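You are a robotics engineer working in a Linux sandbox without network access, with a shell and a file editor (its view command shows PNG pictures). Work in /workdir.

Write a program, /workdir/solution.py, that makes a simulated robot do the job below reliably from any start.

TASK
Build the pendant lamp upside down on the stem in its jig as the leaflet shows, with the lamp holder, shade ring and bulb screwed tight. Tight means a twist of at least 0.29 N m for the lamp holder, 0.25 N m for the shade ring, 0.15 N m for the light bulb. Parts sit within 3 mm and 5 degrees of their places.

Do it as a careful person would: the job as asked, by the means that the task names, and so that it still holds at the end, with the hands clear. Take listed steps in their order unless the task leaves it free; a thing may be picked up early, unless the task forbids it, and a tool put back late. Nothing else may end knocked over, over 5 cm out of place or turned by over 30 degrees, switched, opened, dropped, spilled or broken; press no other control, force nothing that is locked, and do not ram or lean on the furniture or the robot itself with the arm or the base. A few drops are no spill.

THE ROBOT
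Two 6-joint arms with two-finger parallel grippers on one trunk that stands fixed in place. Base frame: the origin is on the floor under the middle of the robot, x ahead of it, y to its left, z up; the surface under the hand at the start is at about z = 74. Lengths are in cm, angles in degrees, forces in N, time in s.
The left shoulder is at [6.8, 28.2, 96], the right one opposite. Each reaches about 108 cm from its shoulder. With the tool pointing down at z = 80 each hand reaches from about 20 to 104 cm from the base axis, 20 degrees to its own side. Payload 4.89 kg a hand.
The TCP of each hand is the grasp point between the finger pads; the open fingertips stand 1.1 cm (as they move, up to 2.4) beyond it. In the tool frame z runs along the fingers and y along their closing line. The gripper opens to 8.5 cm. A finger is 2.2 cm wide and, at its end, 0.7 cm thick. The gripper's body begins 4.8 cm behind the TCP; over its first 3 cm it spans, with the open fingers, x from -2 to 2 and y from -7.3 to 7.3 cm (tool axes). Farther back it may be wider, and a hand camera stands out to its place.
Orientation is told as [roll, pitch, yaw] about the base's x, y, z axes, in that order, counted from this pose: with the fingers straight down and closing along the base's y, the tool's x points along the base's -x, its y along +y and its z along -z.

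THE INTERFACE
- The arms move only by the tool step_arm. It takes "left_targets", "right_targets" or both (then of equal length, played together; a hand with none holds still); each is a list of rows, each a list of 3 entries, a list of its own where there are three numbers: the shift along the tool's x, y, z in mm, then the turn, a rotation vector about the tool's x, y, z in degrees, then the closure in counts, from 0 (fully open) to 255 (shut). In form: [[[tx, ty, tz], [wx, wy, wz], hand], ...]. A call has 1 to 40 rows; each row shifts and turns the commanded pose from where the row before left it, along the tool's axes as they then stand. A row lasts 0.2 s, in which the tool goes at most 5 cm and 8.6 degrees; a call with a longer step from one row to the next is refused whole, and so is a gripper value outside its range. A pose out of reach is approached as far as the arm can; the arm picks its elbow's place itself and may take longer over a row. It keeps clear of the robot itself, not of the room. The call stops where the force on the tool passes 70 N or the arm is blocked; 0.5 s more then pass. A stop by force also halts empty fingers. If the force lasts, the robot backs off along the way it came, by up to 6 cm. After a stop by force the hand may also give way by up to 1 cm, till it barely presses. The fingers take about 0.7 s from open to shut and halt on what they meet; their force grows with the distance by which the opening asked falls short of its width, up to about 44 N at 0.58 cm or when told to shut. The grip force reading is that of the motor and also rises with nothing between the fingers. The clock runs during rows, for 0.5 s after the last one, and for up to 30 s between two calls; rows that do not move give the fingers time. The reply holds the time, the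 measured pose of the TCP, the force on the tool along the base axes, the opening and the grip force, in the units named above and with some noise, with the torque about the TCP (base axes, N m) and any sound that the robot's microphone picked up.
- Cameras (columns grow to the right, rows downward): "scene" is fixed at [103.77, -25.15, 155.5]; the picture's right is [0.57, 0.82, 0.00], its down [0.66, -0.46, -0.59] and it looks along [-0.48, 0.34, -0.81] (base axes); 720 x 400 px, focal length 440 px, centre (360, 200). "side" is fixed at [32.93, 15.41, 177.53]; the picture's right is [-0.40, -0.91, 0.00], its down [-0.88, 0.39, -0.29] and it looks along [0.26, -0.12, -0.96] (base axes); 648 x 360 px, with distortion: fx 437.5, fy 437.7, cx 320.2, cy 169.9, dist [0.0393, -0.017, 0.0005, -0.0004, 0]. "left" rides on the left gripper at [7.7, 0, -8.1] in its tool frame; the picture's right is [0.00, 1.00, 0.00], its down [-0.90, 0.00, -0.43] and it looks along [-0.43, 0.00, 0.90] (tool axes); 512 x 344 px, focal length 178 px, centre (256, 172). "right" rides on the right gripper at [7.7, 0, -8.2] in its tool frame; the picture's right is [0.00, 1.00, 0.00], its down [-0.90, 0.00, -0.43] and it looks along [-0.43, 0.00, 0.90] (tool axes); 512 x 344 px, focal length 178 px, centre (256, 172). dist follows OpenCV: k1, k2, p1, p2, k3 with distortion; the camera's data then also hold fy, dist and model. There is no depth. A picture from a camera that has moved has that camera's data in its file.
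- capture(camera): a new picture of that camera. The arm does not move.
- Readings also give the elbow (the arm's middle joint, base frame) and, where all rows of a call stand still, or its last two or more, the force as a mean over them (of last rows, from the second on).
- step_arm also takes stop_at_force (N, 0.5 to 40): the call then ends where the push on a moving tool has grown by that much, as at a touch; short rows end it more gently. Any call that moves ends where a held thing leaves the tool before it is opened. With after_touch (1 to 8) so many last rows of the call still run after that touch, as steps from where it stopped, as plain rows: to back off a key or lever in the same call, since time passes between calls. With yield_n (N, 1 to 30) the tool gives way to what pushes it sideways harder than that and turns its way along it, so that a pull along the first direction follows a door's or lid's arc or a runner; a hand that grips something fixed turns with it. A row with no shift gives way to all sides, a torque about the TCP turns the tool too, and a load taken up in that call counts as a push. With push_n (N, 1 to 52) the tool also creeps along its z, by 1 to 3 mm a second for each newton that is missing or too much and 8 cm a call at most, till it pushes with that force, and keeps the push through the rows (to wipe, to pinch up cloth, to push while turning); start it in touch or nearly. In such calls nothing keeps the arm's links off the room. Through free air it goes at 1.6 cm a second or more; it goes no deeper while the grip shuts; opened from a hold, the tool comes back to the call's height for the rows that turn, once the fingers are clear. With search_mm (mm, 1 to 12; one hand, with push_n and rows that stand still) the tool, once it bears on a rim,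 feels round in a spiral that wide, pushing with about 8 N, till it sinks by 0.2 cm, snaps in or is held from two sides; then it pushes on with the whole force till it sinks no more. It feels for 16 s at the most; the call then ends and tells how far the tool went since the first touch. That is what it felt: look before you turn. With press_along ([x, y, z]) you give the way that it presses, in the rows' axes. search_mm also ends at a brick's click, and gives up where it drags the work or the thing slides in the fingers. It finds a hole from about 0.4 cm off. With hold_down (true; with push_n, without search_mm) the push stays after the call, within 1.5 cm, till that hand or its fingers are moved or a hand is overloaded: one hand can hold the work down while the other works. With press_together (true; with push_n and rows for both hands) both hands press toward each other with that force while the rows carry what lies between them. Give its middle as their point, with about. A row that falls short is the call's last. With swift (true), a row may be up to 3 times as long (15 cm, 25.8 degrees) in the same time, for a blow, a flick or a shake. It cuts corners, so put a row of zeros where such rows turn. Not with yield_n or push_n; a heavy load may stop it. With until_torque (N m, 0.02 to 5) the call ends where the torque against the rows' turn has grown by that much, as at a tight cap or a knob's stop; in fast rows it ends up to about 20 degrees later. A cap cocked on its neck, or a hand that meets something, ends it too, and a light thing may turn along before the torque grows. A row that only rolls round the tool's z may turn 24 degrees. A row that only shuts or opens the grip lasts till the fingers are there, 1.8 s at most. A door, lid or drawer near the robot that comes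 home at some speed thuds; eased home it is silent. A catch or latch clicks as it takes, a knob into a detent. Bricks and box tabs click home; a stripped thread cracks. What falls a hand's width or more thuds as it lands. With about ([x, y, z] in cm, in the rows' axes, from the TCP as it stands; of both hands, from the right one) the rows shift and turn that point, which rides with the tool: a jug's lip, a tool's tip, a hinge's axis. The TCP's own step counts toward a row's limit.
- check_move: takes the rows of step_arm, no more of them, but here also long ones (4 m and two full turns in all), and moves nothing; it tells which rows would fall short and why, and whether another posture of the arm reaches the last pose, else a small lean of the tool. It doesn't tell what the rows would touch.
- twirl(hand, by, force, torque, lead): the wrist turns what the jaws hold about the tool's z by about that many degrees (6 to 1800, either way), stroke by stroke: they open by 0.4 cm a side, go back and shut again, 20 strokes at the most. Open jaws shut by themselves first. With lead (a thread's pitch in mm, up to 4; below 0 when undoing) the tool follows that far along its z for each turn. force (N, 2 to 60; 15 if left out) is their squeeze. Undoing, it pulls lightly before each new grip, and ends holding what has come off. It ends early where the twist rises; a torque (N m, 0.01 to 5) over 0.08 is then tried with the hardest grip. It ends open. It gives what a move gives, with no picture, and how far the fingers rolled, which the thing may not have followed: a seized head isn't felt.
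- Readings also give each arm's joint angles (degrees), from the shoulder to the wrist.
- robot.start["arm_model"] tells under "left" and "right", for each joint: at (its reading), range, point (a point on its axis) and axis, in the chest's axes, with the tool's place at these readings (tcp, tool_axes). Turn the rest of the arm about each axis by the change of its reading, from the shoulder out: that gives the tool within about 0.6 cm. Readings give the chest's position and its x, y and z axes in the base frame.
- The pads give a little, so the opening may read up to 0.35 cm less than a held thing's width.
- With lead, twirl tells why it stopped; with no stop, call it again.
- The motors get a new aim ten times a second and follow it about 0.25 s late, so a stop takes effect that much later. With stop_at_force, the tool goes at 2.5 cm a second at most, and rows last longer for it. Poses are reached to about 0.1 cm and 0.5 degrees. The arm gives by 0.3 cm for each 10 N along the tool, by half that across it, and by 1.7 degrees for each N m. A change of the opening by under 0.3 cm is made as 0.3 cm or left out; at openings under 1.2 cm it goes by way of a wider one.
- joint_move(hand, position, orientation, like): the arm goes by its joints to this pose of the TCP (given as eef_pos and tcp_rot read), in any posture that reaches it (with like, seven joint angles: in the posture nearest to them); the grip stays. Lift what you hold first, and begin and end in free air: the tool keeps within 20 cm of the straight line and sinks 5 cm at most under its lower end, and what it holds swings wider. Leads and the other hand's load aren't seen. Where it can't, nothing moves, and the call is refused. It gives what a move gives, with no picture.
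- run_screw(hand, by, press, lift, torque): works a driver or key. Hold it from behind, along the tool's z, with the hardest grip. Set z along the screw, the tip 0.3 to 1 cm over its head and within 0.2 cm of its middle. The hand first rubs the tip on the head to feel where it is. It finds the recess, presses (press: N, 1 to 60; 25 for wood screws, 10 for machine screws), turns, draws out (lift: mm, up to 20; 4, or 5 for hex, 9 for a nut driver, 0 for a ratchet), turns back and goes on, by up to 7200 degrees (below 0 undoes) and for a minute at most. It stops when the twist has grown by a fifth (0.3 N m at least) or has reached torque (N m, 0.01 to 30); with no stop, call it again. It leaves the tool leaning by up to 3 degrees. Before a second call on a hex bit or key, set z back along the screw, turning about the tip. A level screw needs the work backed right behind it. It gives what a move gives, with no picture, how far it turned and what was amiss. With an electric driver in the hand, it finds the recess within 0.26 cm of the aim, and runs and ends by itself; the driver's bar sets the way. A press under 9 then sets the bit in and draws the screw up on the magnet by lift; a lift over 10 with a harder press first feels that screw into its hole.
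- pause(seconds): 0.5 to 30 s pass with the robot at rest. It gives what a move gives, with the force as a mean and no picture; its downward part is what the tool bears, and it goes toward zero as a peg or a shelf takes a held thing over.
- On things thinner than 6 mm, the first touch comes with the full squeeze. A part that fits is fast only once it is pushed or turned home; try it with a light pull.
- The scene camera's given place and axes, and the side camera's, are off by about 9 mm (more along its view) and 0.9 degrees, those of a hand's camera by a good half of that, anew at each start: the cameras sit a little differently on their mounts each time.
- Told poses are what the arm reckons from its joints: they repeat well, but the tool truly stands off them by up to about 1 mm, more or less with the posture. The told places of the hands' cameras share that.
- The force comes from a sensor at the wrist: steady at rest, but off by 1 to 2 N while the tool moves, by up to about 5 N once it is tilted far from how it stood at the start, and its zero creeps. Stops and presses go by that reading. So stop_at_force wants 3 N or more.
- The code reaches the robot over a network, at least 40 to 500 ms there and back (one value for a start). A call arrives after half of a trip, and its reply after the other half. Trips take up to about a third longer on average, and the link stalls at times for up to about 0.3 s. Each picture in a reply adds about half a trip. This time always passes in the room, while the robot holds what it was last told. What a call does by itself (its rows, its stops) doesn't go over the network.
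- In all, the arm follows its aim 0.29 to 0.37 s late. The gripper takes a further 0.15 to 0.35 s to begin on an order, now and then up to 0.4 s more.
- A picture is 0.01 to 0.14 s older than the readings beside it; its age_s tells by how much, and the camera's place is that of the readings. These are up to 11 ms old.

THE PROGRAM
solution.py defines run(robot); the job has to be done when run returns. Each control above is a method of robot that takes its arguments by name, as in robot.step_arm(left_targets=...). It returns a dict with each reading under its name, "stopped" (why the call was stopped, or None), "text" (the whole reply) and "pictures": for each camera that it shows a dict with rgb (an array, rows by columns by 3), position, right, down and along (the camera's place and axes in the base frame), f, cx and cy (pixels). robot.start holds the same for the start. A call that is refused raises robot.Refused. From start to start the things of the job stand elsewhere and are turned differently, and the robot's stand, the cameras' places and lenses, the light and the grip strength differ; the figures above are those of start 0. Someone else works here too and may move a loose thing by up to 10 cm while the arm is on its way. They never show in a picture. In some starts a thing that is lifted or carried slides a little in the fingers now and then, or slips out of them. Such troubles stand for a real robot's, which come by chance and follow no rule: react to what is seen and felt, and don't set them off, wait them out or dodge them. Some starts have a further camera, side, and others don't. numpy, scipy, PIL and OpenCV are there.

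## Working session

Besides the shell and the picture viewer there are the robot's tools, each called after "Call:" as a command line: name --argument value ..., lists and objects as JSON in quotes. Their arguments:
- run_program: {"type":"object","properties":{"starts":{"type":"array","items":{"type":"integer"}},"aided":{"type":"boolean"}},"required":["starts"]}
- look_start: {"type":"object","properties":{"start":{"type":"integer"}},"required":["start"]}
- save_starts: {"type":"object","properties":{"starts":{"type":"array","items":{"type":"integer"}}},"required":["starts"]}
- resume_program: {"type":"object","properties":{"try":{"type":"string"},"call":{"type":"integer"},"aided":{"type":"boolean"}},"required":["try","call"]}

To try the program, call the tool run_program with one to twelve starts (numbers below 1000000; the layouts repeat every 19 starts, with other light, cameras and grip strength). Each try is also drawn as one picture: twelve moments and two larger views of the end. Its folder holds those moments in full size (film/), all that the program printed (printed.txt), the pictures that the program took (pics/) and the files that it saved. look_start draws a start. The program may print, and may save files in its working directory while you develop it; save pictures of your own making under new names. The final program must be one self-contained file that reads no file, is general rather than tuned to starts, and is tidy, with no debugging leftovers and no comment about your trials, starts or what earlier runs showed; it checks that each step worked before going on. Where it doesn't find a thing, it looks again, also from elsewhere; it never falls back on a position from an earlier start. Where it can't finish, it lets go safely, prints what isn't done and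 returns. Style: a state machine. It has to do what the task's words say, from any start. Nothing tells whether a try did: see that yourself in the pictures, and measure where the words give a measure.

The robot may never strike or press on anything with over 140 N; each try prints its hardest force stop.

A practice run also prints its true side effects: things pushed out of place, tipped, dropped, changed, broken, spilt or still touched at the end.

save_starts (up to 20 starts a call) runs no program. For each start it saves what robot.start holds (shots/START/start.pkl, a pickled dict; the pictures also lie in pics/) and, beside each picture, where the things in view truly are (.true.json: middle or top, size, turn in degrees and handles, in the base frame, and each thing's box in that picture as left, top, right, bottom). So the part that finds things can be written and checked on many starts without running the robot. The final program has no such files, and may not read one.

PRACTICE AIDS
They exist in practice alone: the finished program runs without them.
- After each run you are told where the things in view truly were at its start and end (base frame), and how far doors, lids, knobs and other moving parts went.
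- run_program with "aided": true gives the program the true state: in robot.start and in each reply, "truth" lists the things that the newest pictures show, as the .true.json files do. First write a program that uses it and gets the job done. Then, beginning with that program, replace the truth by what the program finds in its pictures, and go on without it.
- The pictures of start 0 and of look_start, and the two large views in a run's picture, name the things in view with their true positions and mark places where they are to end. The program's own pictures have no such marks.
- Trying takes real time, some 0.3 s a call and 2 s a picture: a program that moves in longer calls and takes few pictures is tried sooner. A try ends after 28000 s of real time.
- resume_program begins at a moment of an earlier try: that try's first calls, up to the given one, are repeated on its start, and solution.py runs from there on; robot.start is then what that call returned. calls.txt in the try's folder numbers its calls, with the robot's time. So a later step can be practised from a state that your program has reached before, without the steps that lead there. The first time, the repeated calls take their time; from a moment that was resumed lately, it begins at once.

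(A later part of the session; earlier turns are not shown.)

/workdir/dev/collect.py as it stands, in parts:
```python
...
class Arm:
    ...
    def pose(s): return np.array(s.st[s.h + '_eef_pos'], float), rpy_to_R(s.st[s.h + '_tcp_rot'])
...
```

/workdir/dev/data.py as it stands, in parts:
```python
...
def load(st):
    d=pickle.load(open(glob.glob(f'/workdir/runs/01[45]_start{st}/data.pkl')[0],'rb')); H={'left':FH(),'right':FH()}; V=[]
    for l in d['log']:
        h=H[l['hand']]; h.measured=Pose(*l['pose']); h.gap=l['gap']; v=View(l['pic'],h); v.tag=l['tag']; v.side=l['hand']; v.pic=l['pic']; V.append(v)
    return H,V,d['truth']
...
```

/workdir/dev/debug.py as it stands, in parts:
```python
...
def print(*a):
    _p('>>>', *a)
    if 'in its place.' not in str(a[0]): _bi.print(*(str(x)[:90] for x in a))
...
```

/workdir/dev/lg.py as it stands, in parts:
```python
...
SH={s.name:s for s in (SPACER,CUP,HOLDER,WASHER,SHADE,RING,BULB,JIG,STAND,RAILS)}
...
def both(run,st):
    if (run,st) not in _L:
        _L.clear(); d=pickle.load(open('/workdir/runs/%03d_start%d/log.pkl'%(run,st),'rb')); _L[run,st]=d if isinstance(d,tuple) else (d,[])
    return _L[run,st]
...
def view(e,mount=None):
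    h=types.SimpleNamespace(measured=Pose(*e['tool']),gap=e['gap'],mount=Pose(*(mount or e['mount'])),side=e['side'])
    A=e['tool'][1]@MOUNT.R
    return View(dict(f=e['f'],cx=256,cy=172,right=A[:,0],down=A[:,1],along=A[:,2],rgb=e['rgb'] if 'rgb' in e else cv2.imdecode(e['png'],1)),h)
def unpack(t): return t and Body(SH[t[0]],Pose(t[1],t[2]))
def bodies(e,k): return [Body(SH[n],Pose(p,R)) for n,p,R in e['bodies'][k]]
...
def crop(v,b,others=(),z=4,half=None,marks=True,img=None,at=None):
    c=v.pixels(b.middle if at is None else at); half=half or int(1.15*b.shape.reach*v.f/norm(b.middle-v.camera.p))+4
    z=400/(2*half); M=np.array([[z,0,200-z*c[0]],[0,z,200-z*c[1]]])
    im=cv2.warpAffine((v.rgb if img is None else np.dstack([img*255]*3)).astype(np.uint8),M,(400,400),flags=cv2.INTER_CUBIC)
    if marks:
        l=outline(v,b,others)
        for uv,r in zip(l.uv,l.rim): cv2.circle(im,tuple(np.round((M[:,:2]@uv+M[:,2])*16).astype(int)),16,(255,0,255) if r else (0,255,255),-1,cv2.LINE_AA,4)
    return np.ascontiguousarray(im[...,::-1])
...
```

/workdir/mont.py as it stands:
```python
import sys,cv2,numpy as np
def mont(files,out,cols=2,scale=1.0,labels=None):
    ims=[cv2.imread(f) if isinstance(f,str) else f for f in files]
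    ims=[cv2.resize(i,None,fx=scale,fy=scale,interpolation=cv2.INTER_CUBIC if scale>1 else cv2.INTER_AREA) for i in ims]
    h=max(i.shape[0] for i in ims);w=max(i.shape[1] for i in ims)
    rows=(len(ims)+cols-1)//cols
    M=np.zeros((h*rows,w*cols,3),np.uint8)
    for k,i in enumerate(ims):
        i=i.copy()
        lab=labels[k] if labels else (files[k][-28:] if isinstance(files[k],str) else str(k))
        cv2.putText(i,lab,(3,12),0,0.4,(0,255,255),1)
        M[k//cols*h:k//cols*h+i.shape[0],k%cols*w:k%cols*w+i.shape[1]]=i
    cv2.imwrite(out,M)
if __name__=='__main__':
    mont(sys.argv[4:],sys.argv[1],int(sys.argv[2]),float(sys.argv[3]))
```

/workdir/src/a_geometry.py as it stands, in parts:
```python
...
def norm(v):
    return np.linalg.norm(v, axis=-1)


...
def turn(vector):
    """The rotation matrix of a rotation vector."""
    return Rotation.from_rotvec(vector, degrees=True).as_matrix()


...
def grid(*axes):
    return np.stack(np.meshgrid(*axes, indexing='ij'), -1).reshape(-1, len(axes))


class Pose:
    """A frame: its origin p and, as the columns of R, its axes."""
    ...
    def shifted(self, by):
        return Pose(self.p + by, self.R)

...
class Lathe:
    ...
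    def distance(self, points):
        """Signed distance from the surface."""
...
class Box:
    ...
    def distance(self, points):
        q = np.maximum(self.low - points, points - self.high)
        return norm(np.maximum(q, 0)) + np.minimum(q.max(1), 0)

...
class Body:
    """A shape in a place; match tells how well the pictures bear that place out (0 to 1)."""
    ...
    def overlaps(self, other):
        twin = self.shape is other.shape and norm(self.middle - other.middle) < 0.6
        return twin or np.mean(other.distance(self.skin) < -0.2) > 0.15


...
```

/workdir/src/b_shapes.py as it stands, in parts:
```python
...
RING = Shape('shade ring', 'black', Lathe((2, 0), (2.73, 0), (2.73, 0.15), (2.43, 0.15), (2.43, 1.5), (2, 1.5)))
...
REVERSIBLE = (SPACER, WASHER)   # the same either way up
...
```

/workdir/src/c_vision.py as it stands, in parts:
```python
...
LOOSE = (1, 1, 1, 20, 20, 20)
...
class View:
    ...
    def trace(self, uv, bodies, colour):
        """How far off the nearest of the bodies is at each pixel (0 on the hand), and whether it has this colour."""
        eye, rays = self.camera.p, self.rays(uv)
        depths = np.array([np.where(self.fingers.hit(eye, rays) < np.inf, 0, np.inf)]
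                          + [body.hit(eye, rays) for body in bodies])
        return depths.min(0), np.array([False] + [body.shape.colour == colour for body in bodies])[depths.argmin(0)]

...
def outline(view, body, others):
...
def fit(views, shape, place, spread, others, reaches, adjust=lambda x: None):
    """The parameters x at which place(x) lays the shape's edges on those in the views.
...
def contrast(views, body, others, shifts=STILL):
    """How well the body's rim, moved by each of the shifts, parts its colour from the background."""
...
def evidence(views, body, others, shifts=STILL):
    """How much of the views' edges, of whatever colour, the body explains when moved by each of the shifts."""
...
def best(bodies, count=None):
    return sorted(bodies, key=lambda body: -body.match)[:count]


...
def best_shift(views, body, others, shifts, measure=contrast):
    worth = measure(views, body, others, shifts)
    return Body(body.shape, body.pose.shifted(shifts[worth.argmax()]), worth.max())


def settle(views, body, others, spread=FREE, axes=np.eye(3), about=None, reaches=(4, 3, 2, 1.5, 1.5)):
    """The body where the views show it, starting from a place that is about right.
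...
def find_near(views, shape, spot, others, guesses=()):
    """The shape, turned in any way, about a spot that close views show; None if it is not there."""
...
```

View /tmp/m.png

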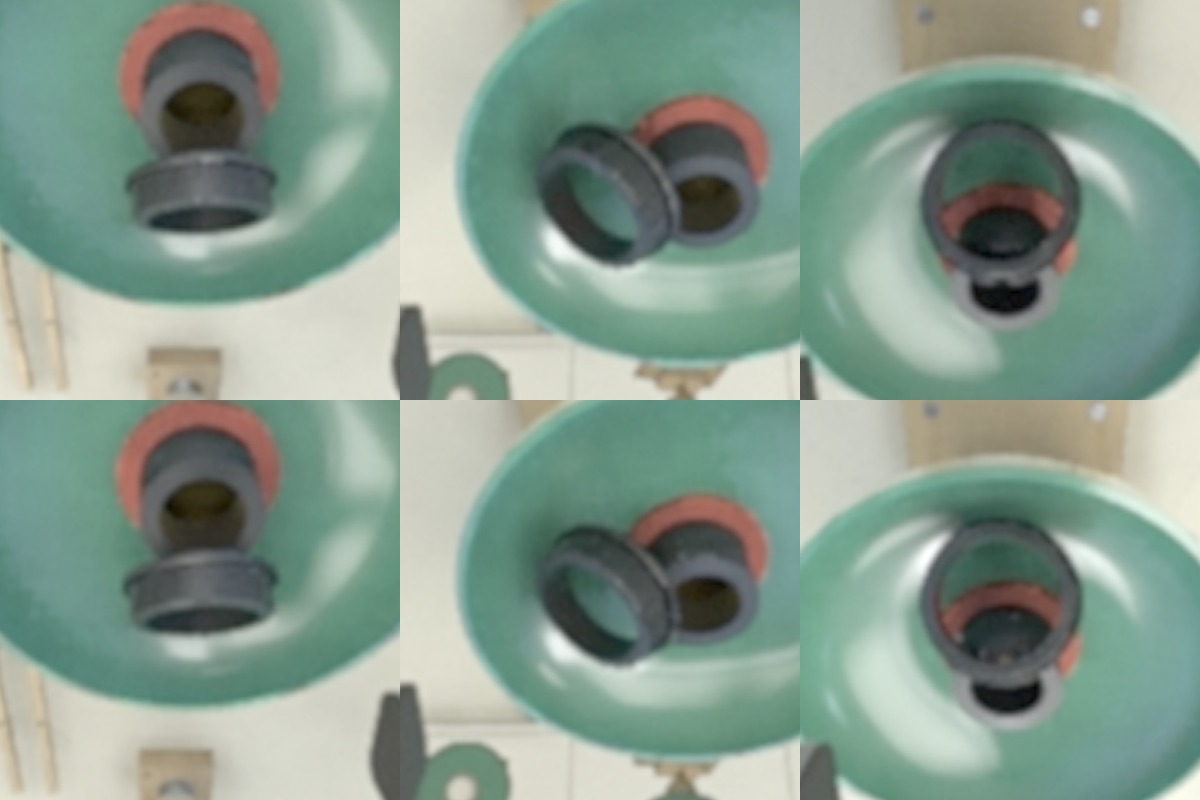

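```bash
cd /workdir/dev; cat > t14.py <<'EOF'
from lg import *
L,F=both(23,7)
for k in (8,14):
    f=F[k]; oth=[unpack(o) for o in f['others']]; views=[view(L[i]) for i in f['views']]
    R=turn(X*35); b=Body(RING,Pose(np.array([62.2,-8.5,86.3])-R@RING.middle,R))
    s=settle(views,b,oth,LOOSE); print(s.middle,s.tilt,s.pose.axis,s.match,contrast(views,s,oth),evidence(views,s,oth),[o.shape.name for o in oth if s.overlaps(o)],fit(views,RING,lambda x:s.pose.shifted(x),(.1,.1,.1),oth,(1.5,))[1])
    shape=RING; spot=f['spot']
    across = np.linspace(-1, 1, 13) * (1.2 + 0.45 * shape.reach)
    shifts = grid(across, across, across)
    turns = [turn(Z * bearing) @ turn(Y * tilt) for tilt in range(0, 91 if shape in REVERSIBLE else 181, 18)
             for bearing in np.linspace(0, 360, 1 + int(14 * math.sin(math.radians(tilt))), endpoint=False)]
    for cue in contrast,evidence:
        rough = [best_shift(views, Body(shape, Pose(spot - R @ shape.middle, R)), oth, shifts,cue) for R in turns]
        for g in best(rough,8): print(cue.__name__,g.middle,g.pose.axis,'%.2f'%g.match)
    ims=[crop(v,s,oth,half=60) for v in views]+[crop(v,s,oth,half=60,marks=False,img=v.like['black']) for v in views]
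cv2.imwrite('/tmp/m.png',np.vstack([np.hstack(ims[i:i+3]) for i in (0,3)]))
EOF
OMP_NUM_THREADS=1 timeout 300 python3 t14.py
```

```text
[62.24 -8.49 86.33] 36.45374966279961 [ 0.02 -0.59  0.8 ] 0.40512835679118253 [0.31] [223.32] [] 0.5218566478844462
contrast [62.75 -5.21 85.09] [0.59 0.   0.81] 0.32
contrast [62.34 -7.69 85.5 ] [0.45 0.38 0.81] 0.30
contrast [61.1  -4.79 87.57] [1. 0. 0.] 0.30
contrast [62.34 -8.51 86.33] [ 0.1  -0.58  0.81] 0.30
contrast [63.58 -7.69 84.68] [ 0.95  0.   -0.31] 0.30
contrast [61.51 -5.21 84.68] [-0.81  0.    0.59] 0.30
contrast [61.92 -8.1  85.09] [-0.59 -0.74 -0.31] 0.29
contrast [62.34 -8.1  85.09] [ 0.4  -0.7   0.59] 0.29
evidence [62.34 -8.51 86.33] [ 0.1  -0.58  0.81] 207.33
evidence [61.92 -5.21 84.68] [-0.25 -0.18  0.95] 138.96
evidence [61.92 -5.21 84.68] [0. 0. 1.] 120.43
evidence [61.92 -5.21 84.68] [ 0.1  -0.29  0.95] 120.08
evidence [61.92 -5.21 84.68] [-0.29 -0.51  0.81] 116.35
evidence [61.92 -4.79 84.68] [-0.55 -0.2   0.81] 109.33
evidence [61.92 -4.79 84.68] [-0.25  0.18  0.95] 91.47
evidence [62.34 -8.1  85.92] [-0.   -0.81  0.59] 90.14
[62.26 -8.48 86.35] 36.2847858233129 [ 0.03 -0.59  0.81] 0.3938527048502702 [0.3] [219.68] [] 0.5168106182749234
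contrast [61.02 -5.09 87.5 ] [1. 0. 0.] 0.32
contrast [61.85 -5.09 87.5 ] [ 0.95  0.   -0.31] 0.30
contrast [63.09 -5.09 84.61] [0.31 0.   0.95] 0.29
contrast [62.68 -5.5  85.43] [-0.21 -0.93 -0.31] 0.29
contrast [62.68 -5.09 85.02] [-0.25 -0.18 -0.95] 0.29
contrast [62.68 -5.5  84.61] [-0.25  0.18 -0.95] 0.28
contrast [62.68 -5.09 85.85] [ 0.21 -0.93 -0.31] 0.28
contrast [62.68 -5.09 85.02] [-0.29  0.51 -0.81] 0.27
evidence [62.26 -8.39 86.26] [ 0.1  -0.58  0.81] 209.88
evidence [62.26 -5.09 84.19] [-0.25 -0.18  0.95] 151.66
evidence [62.26 -5.09 84.61] [-0.55 -0.2   0.81] 134.58
evidence [62.26 -5.09 84.19] [0. 0. 1.] 126.15
evidence [61.85 -5.09 84.61] [ 0.1  -0.29  0.95] 124.79
evidence [61.85 -5.09 85.02] [-0.29 -0.51  0.81] 120.86
evidence [62.26 -5.09 84.19] [-0.25  0.18  0.95] 109.09
evidence [61.85 -5.09 84.19] [0.31 0.   0.95] 105.49
```

View /tmp/m.png

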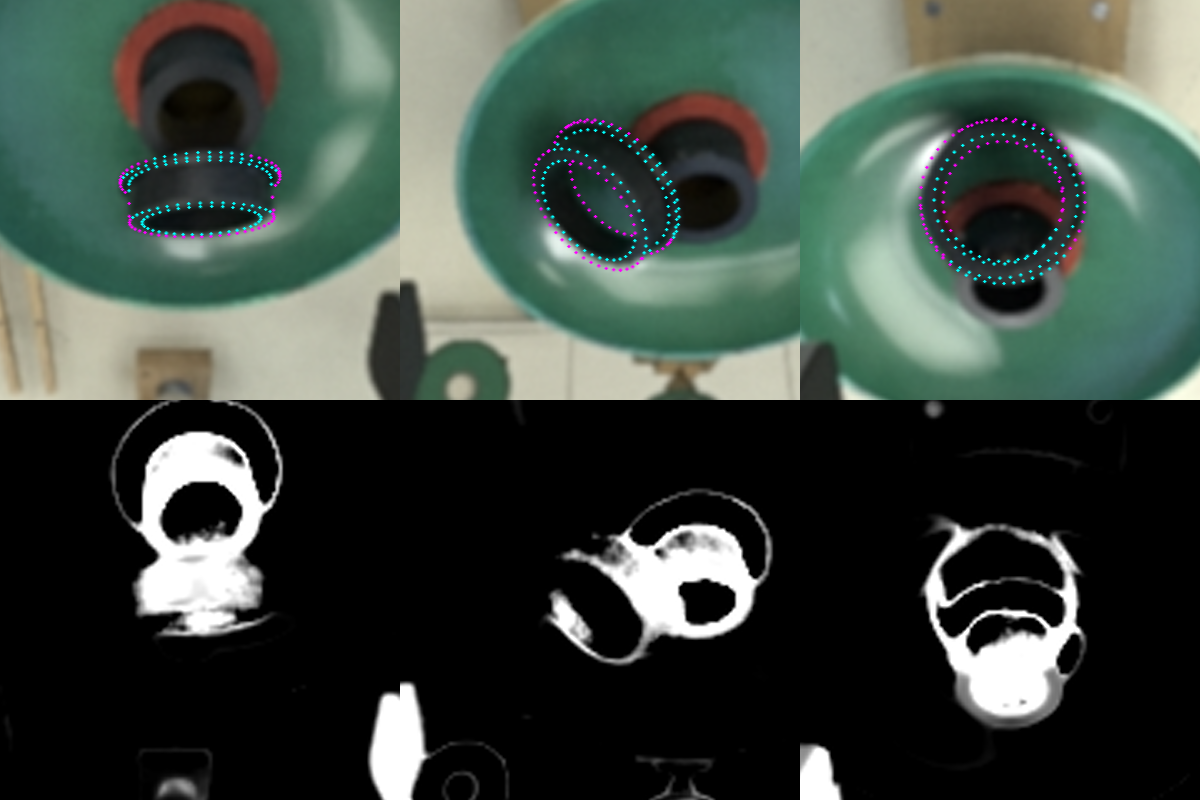

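```bash
cd /workdir/dev; cat > t15.py <<'EOF'
from lg import *
import matplotlib; matplotlib.use('Agg'); import matplotlib.pyplot as plt
def tone(self):
    log = np.log(cv2.GaussianBlur(self.rgb, (0, 0), 0.6) + 6)
    tone = np.dstack([log[..., 1], log[..., 0] - log[..., 1], log[..., 1] - log[..., 2]])
    t=np.median(tone[self.like['table']>0.9],0); return tone-t
fig,ax=plt.subplots(2,3,figsize=(15,9))
for a,(run,st) in zip(ax.flat,((23,7),(23,4),(23,9),(20,1),(20,3),(20,6))):
    L,F=both(run,st)
    if st==7:
        f=F[8]; oth=[unpack(o) for o in f['others']]; views=[view(L[i]) for i in f['views']]
        R=turn(X*35); b=settle(views,Body(RING,Pose(np.array([62.2,-8.5,86.3])-R@RING.middle,R)),oth,LOOSE); oth.append(b)
    else:
        es=[e for e in L if e['done']==6 and e['state']=='inspect']; views=[view(e) for e in es]; oth=bodies(es[0],'built')+bodies(es[0],'loose')
    for v in views:
        T=tone(v); px=grid(np.arange(344),np.arange(512))[:,::-1]
        for col,c in (('green','g'),('black','k')):
            m=v.trace(px,oth,col)[1].reshape(344,512); m=cv2.erode(m.astype(np.uint8),np.ones((3,3)))>0
            a.plot(T[m][::2,1],T[m][::2,0],c+'.',ms=1,alpha=.4)
    a.set_title(str((run,st))); a.set_xlim(-1.2,.5); a.set_ylim(-3,.3); a.grid()
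plt.tight_layout(); plt.savefig('/tmp/m.png',dpi=80)
EOF
OMP_NUM_THREADS=1 timeout 300 python3 t15.py
```

```text
Traceback (most recent call last):
  File "/workdir/dev/t15.py", line 2, in <module>
    import matplotlib; matplotlib.use('Agg'); import matplotlib.pyplot as plt
    ^^^^^^^^^^^^^^^^^
ModuleNotFoundError: No module named 'matplotlib'
```

View /tmp/m.png

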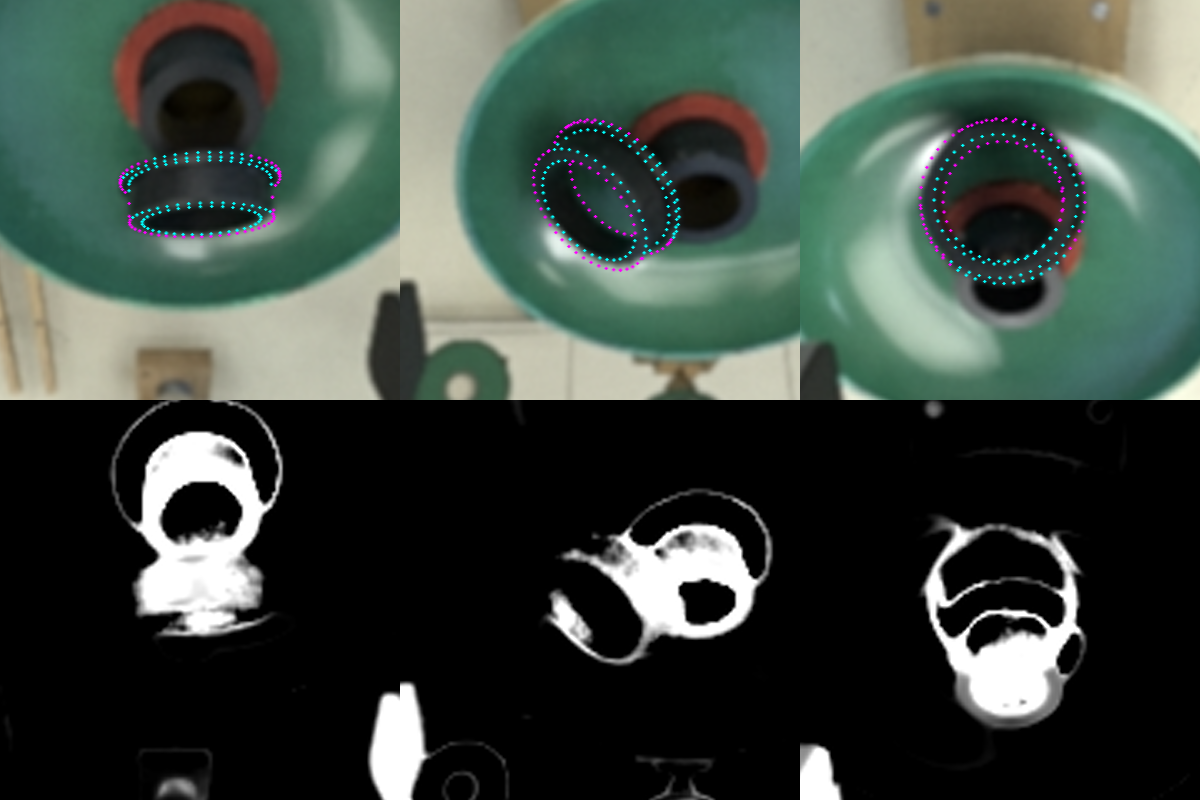

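```bash
cd /workdir/dev; cat > t15.py <<'EOF'
from lg import *
def tone(self):
    log = np.log(cv2.GaussianBlur(self.rgb, (0, 0), 0.6) + 6)
    tone = np.dstack([log[..., 1], log[..., 0] - log[..., 1], log[..., 1] - log[..., 2]])
    t=np.median(tone[self.like['table']>0.9],0); return tone-t
ims=[]
for run,st in ((23,7),(23,4),(23,9),(20,1),(20,3),(20,6)):
    L,F=both(run,st)
    if st==7:
        f=F[8]; oth=[unpack(o) for o in f['others']]; views=[view(L[i]) for i in f['views']]
        R=turn(X*35); b=settle(views,Body(RING,Pose(np.array([62.2,-8.5,86.3])-R@RING.middle,R)),oth,LOOSE); oth.append(b)
    else:
        es=[e for e in L if e['done']==6 and e['state']=='inspect']; views=[view(e) for e in es]; oth=bodies(es[0],'built')+bodies(es[0],'loose')
    im=np.full((400,400,3),255,np.uint8)
    P=lambda r,l:(np.clip((r+1.2)*250,0,399).astype(int),np.clip(-l*130+10,0,399).astype(int))
    for r in np.arange(-1.2,.41,.2): cv2.line(im,P(r,0),P(r,-3),(220,220,220) if abs(r)>.01 else (0,0,255))
    for l in np.arange(0,-3.1,-.5): cv2.line(im,P(-1.2,l),P(.4,l),(220,220,220))
    for v in views:
        T=tone(v); px=grid(np.arange(344),np.arange(512))[:,::-1]
        for col,c in (('green',(0,200,0)),('black',(0,0,0))):
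            m=v.trace(px,oth,col)[1].reshape(344,512); m=cv2.erode(m.astype(np.uint8),np.ones((3,3)))>0
            u,w=P(T[m][:,1],T[m][:,0]); im[w,u]=c
    ims.append(im)
cv2.imwrite('/tmp/m.png',np.vstack([np.hstack(ims[i:i+3]) for i in (0,3)]))
EOF
OMP_NUM_THREADS=1 timeout 300 python3 t15.py
```

```text
(no output)
```

View /tmp/m.png

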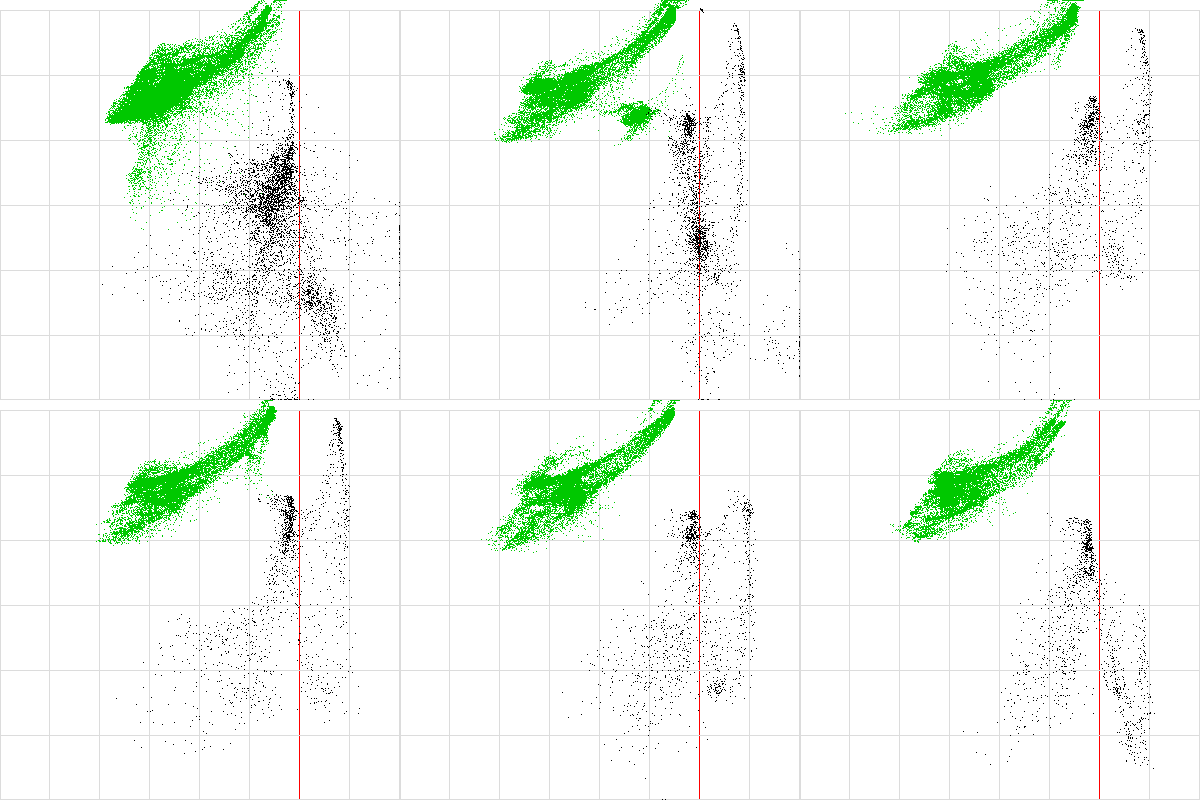

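```bash
cd /workdir/dev; cat > mkbench.py <<'EOF'
"""Collects the logged searches with their truth into one file."""
from lg import *
import re
out=[]
for d in sorted(glob.glob('/workdir/runs/0*_start*')):
    run,st=map(int,re.findall(r'(\d+)_start(\d+)',d)[0])
    if run<19: continue
    try: L,F=both(run,st)
    except Exception as e: print(d,e); continue
    seen=[]
    for k,f in enumerate(F):
        es=[L[i] for i in f['views']]; sh=SH[f['shape']]; oth=[unpack(o) for o in f['others']]
        ts=[t for e in es for t in e['truth'] if t['name'].split()[-1]==sh.name.split()[-1] and not any(o.shape is sh and norm(o.middle-t['centre'])<0.4 for o in oth)]
        t=min(ts,key=lambda t:norm(f['spot']-t['centre']),default=None)
        key=(sh.name,None if t is None else tuple(t['centre']),tuple(np.round(f['spot']/4)))
        if key in seen: continue
        seen.append(key)
        out.append(dict(id=(run,st,k),es=es,f=f,t=t,d=99 if t is None else norm(f['spot']-t['centre'])))
pickle.dump(out,open('/workdir/dev/bench.pkl','wb'))
print(len(out),sum(o['d']<7 for o in out))
EOF
OMP_NUM_THREADS=1 timeout 500 python3 mkbench.py
cat > bench.py <<'EOF'
from lg import *
import time,sys
B=pickle.load(open('/workdir/dev/bench.pkl','rb'))
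part=int(sys.argv[1])
for o in B[part::2]:
    f=o['f']; sh=SH[f['shape']]
    if len(sys.argv)>2 and sh.name.split()[-1] not in sys.argv[2:]: continue
    if o['d']>12 and (abs(f['spot'][0]-62)>15): continue
    views=[view(e) for e in o['es']]; oth=[unpack(x) for x in f['others']]; t0=time.process_time()
    b=find_near(views,sh,f['spot'],oth,[unpack(g) for g in f['guesses']]); t=o['t']
    s='None'
    if b:
        n=sum(len(outline(v,b,oth).uv) for v in views); pen=np.sort(np.min([x.distance(b.skin) for x in oth],0))
        dt=99 if not t else min(abs(b.tilt-t['tilt']),abs(180-b.tilt-t['tilt']) if sh in REVERSIBLE else 999); err=99 if not t else norm(b.middle-t['centre'])
        s='%s err %.2f dtilt %.0f m%.2f ev/n %.2f pen %.2f/%.2f'%('ok ' if err<.3 and dt<5 else 'BAD',err,dt,b.match,evidence(views,b,oth)[0]/max(n,1),pen[0],pen[len(pen)//20])
    print(str(o['id']).ljust(14),sh.name.ljust(11),len(views),'d %4.1f'%o['d'],'tilt %3s'%(t and t['tilt']),s,'%.0fs'%(time.process_time()-t0),flush=True)
EOF
cat > rb.sh <<'EOF'
#!/bin/bash
export OMP_NUM_THREADS=1; cd /workdir/dev
timeout 560 python3 bench.py 0 "$@" > /tmp/b0.txt 2>&1 & timeout 560 python3 bench.py 1 "$@" > /tmp/b1.txt 2>&1; wait; cat /tmp/b0.txt /tmp/b1.txt | sort -k4,4 -k7
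EOF
chmod +x rb.sh; ./rb.sh
```

```text
117 68
(23, 9, 9)     bulb        3 d  1.5 tilt  82 ok  err 0.05 dtilt 1 m0.63 ev/n 0.47 pen -0.08/0.17 4s
(23, 7, 2)     cup         3 d  0.5 tilt 180 ok  err 0.11 dtilt 1 m0.77 ev/n 0.56 pen 3.00/3.00 5s
(23, 7, 3)     cup         3 d  0.6 tilt   0 ok  err 0.09 dtilt 0 m0.89 ev/n 0.61 pen 3.00/3.00 4s
(23, 4, 2)     cup         3 d  0.8 tilt   0 ok  err 0.08 dtilt 0 m0.81 ev/n 0.58 pen 0.54/0.78 5s
(20, 3, 0)     cup         3 d  2.2 tilt   0 ok  err 0.08 dtilt 0 m0.87 ev/n 0.60 pen 3.00/3.00 5s
(22, 8, 2)     cup         3 d  2.6 tilt   0 ok  err 0.08 dtilt 0 m0.80 ev/n 0.57 pen 3.00/3.00 5s
(23, 9, 1)     cup         3 d  3.0 tilt   0 ok  err 0.04 dtilt 0 m0.84 ev/n 0.56 pen 3.00/3.00 5s
(20, 8, 0)     cup         3 d  3.6 tilt   0 ok  err 0.03 dtilt 0 m0.85 ev/n 0.58 pen 3.00/3.00 5s
(23, 9, 2)     cup         3 d  4.0 tilt   0 ok  err 0.04 dtilt 0 m0.82 ev/n 0.56 pen 0.73/1.00 5s
(23, 2, 1)     cup         3 d  4.0 tilt  18 ok  err 0.12 dtilt 3 m0.70 ev/n 0.55 pen -0.02/0.21 5s
(21, 8, 2)     cup         3 d  5.1 tilt   0 ok  err 0.10 dtilt 1 m0.77 ev/n 0.58 pen 3.00/3.00 4s
(23, 4, 1)     cup         3 d  5.6 tilt   0 BAD err 0.36 dtilt 149 m0.51 ev/n 0.35 pen 0.42/0.80 5s
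(23, 7, 1)     cup         3 d  6.0 tilt 180 BAD err 0.13 dtilt 12 m0.62 ev/n 0.55 pen 3.00/3.00 5s
(22, 8, 1)     cup         3 d 22.2 tilt   0 None 4s
(21, 8, 1)     cup         3 d 22.5 tilt   0 None 4s
(23, 5, 1)     cup         3 d 5496.9 tilt  90 None 4s
(23, 5, 2)     cup         3 d 8438.0 tilt  90 None 3s
(23, 5, 9)     cup         3 d 9125.0 tilt  90 None 3s
(23, 5, 5)     cup         3 d 9125.4 tilt  90 None 4s
(23, 5, 4)     cup         3 d 9134.8 tilt  90 None 4s
(23, 5, 3)     cup         3 d 9138.0 tilt  90 None 4s
(23, 4, 3)     lamp holder 3 d  0.2 tilt  63 ok  err 0.04 dtilt 0 m0.75 ev/n 0.44 pen 2.48/3.00 5s
(23, 7, 4)     lamp holder 3 d  0.5 tilt 101 ok  err 0.13 dtilt 0 m0.73 ev/n 0.38 pen 1.07/1.91 5s
(23, 9, 3)     lamp holder 3 d  3.4 tilt 101 ok  err 0.05 dtilt 1 m0.66 ev/n 0.30 pen 3.00/3.00 5s
(23, 2, 6)     lamp holder 3 d 132.0 tilt 101 None 5s
(23, 2, 5)     lamp holder 3 d 132.1 tilt 101 None 3s
(23, 2, 2)     lamp holder 3 d 141.2 tilt 101 None 5s
(23, 2, 4)     lamp holder 3 d 154.2 tilt 101 None 5s
(23, 9, 5)     shade       3 d  2.2 tilt   0 ok  err 0.05 dtilt 0 m0.91 ev/n 0.64 pen 0.17/1.23 8s
(21, 3, 0)     shade       3 d  2.5 tilt   0 ok  err 0.09 dtilt 0 m0.92 ev/n 0.65 pen 3.00/3.00 8s
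(21, 8, 3)     shade       3 d  2.6 tilt   0 ok  err 0.03 dtilt 0 m0.88 ev/n 0.65 pen 3.00/3.00 8s
(21, 8, 0)     shade       3 d  3.2 tilt   0 ok  err 0.05 dtilt 0 m0.89 ev/n 0.65 pen 3.00/3.00 8s
(22, 8, 3)     shade       3 d  3.3 tilt   0 ok  err 0.02 dtilt 0 m0.87 ev/n 0.64 pen 3.00/3.00 8s
(22, 8, 0)     shade       3 d  3.6 tilt   0 ok  err 0.03 dtilt 0 m0.88 ev/n 0.65 pen 3.00/3.00 8s
(23, 7, 6)     shade       3 d  5.9 tilt   8 ok  err 0.05 dtilt 0 m0.90 ev/n 0.62 pen 0.17/0.66 7s
(20, 8, 1)     shade       3 d  6.6 tilt   0 ok  err 0.09 dtilt 0 m0.84 ev/n 0.64 pen 0.02/0.36 9s
(23, 4, 5)     shade       3 d  7.2 tilt   0 ok  err 0.07 dtilt 0 m0.85 ev/n 0.65 pen 3.00/3.00 8s
(23, 4, 6)     shade       3 d  8.1 tilt   9 ok  err 0.09 dtilt 0 m0.81 ev/n 0.64 pen 0.10/1.02 8s
(23, 4, 9)     shade ring  3 d  0.4 tilt   0 ok  err 0.13 dtilt 1 m0.76 ev/n 0.56 pen 0.34/0.63 5s
(23, 4, 8)     shade ring  3 d  0.5 tilt   0 ok  err 0.10 dtilt 1 m0.78 ev/n 0.57 pen 0.33/0.65 5s
(23, 7, 8)     shade ring  3 d  1.6 tilt  35 None 4s
(23, 9, 8)     shade ring  3 d  2.1 tilt   0 ok  err 0.10 dtilt 1 m0.79 ev/n 0.60 pen 2.45/2.75 5s
(23, 2, 0)     spacer      3 d  0.1 tilt  90 ok  err 0.02 dtilt 1 m0.89 ev/n 0.51 pen 1.97/2.08 2s
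(20, 6, 0)     spacer      3 d  0.2 tilt   0 ok  err 0.08 dtilt 0 m0.92 ev/n 0.62 pen 3.00/3.00 2s
(23, 7, 0)     spacer      3 d  0.2 tilt  90 ok  err 0.10 dtilt 0 m0.82 ev/n 0.44 pen 1.83/1.88 2s
(23, 4, 0)     spacer      3 d  0.3 tilt 180 ok  err 0.09 dtilt 0 m0.85 ev/n 0.51 pen 0.09/0.09 2s
(23, 5, 0)     spacer      3 d  0.4 tilt   0 ok  err 0.09 dtilt 2 m0.72 ev/n 0.36 pen -0.02/-0.00 2s
(23, 9, 0)     spacer      3 d  0.5 tilt   0 ok  err 0.03 dtilt 2 m0.82 ev/n 0.36 pen -0.06/-0.05 2s
(23, 7, 5)     washer      3 d  1.0 tilt  65 ok  err 0.03 dtilt 0 m0.65 ev/n 0.57 pen -0.00/0.16 3s
(20, 1, 1)     washer      3 d  1.4 tilt   0 ok  err 0.05 dtilt 0 m0.91 ev/n 0.67 pen 3.00/3.00 4s
(23, 9, 6)     washer      3 d  1.8 tilt   0 ok  err 0.06 dtilt 0 m0.96 ev/n 0.59 pen 0.02/0.09 3s
(23, 4, 4)     washer      3 d  1.8 tilt 163 ok  err 0.14 dtilt 0 m0.96 ev/n 0.61 pen 0.03/0.16 3s
(23, 4, 7)     washer      3 d  1.9 tilt 180 ok  err 0.08 dtilt 1 m0.94 ev/n 0.65 pen 0.16/0.47 3s
(23, 9, 4)     washer      3 d  2.0 tilt   0 ok  err 0.13 dtilt 2 m0.73 ev/n 0.61 pen -0.13/-0.07 3s
(23, 7, 7)     washer      3 d  2.1 tilt  17 ok  err 0.06 dtilt 2 m0.90 ev/n 0.60 pen -0.05/0.21 3s
(20, 1, 0)     washer      3 d 15.4 tilt   0 None 2s
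(23, 9, 7)     washer      3 d 99.0 tilt None BAD err 99.00 dtilt 99 m0.97 ev/n 0.66 pen 0.67/0.93 3s
(23, 4, 10)    bulb        3 d  0.6 tilt  79 ok  err 0.17 dtilt 2 m0.65 ev/n 0.48 pen 0.03/0.30 4s
(19, 39, 2)    bulb        3 d  0.9 tilt  80 ok  err 0.07 dtilt 1 m0.70 ev/n 0.47 pen 2.94/3.00 4s
(19, 39, 1)    bulb        3 d  1.0 tilt  88 ok  err 0.09 dtilt 1 m0.74 ev/n 0.52 pen -0.43/-0.07 4s
(19, 39, 3)    bulb        3 d  1.1 tilt  80 ok  err 0.08 dtilt 1 m0.75 ev/n 0.49 pen 3.00/3.00 4s
(19, 42, 3)    bulb        3 d  1.1 tilt  80 ok  err 0.14 dtilt 1 m0.70 ev/n 0.49 pen 3.00/3.00 4s
(19, 39, 4)    bulb        3 d  1.2 tilt  80 ok  err 0.08 dtilt 0 m0.77 ev/n 0.54 pen 3.00/3.00 4s
(19, 39, 6)    bulb        3 d  1.3 tilt  80 ok  err 0.07 dtilt 0 m0.78 ev/n 0.53 pen 3.00/3.00 4s
(19, 39, 0)    cup         3 d  0.8 tilt   0 ok  err 0.06 dtilt 0 m0.88 ev/n 0.58 pen 1.63/1.99 5s
(20, 39, 2)    shade       3 d  2.1 tilt   0 ok  err 0.06 dtilt 0 m0.91 ev/n 0.65 pen 3.00/3.00 9s
(19, 42, 4)    shade       3 d  2.2 tilt   0 ok  err 0.03 dtilt 0 m0.90 ev/n 0.64 pen 0.99/1.91 9s
(20, 39, 1)    shade       3 d  3.5 tilt   0 ok  err 0.04 dtilt 0 m0.90 ev/n 0.64 pen 3.00/3.00 9s
(20, 14, 2)    shade       3 d  3.5 tilt   0 ok  err 0.07 dtilt 0 m0.90 ev/n 0.64 pen 3.00/3.00 8s
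(20, 11, 0)    shade ring  3 d  2.0 tilt   0 ok  err 0.09 dtilt 1 m0.78 ev/n 0.61 pen 3.00/3.00 5s
(23, 7, 22)    shade ring  3 d  2.3 tilt  35 None 4s
(19, 42, 2)    shade ring  3 d  2.5 tilt   0 ok  err 0.10 dtilt 0 m0.78 ev/n 0.60 pen 3.00/3.00 5s
(23, 7, 10)    shade ring  3 d  3.7 tilt  35 None 4s
(23, 7, 19)    shade ring  2 d 10.3 tilt  35 None 2s
(19, 42, 1)    shade ring  3 d 22.0 tilt   0 None 3s
(23, 7, 25)    shade ring  3 d 40.3 tilt  35 None 5s
(23, 7, 54)    shade ring  3 d 42.3 tilt  35 None 5s
(23, 7, 49)    shade ring  3 d 49.9 tilt  35 None 5s
(23, 7, 37)    shade ring  3 d 60.9 tilt  35 None 5s
(23, 7, 11)    shade ring  3 d 65.4 tilt  35 None 5s
(20, 42, 3)    shade ring  3 d 99.0 tilt None None 4s
(20, 42, 4)    shade ring  3 d 99.0 tilt None None 5s
(23, 10, 8)    spacer      3 d  0.0 tilt   0 ok  err 0.01 dtilt 0 m0.93 ev/n 0.50 pen 0.07/0.07 2s
(20, 39, 0)    spacer      3 d  1.5 tilt   0 ok  err 0.11 dtilt 1 m0.90 ev/n 0.58 pen 3.00/3.00 2s
(23, 10, 2)    spacer      3 d  3.4 tilt   0 BAD err 3.56 dtilt 62 m0.43 ev/n 0.00 pen -0.25/-0.22 2s
(23, 10, 1)    spacer      3 d  3.5 tilt   0 BAD err 3.79 dtilt 70 m0.46 ev/n -0.05 pen -0.26/-0.15 2s
(23, 10, 7)    spacer      3 d  4.1 tilt   0 BAD err 4.28 dtilt 70 m0.45 ev/n -0.03 pen -0.26/-0.17 1s
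(23, 10, 0)    spacer      3 d  4.3 tilt   0 BAD err 3.71 dtilt 75 m0.46 ev/n -0.07 pen -0.21/-0.19 2s
(23, 10, 3)    spacer      3 d  4.6 tilt   0 BAD err 3.69 dtilt 74 m0.47 ev/n 0.00 pen -0.34/-0.20 2s
(23, 10, 5)    spacer      3 d  4.7 tilt   0 BAD err 4.21 dtilt 78 m0.46 ev/n -0.13 pen -0.23/-0.18 2s
(20, 14, 1)    washer      3 d  0.7 tilt   0 ok  err 0.06 dtilt 0 m0.95 ev/n 0.68 pen 3.00/3.00 4s
(20, 42, 1)    washer      3 d  1.1 tilt   0 ok  err 0.08 dtilt 0 m0.93 ev/n 0.68 pen 3.00/3.00 4s
(19, 42, 0)    washer      3 d  2.3 tilt   0 ok  err 0.12 dtilt 1 m0.72 ev/n 0.61 pen -0.05/-0.02 3s
(20, 42, 0)    washer      3 d 19.2 tilt   0 None 2s
(20, 14, 0)    washer      3 d 21.7 tilt   0 None 2s
(20, 42, 2)    washer      3 d 99.0 tilt None BAD err 99.00 dtilt 99 m0.94 ev/n 0.68 pen 1.28/1.53 4s
```

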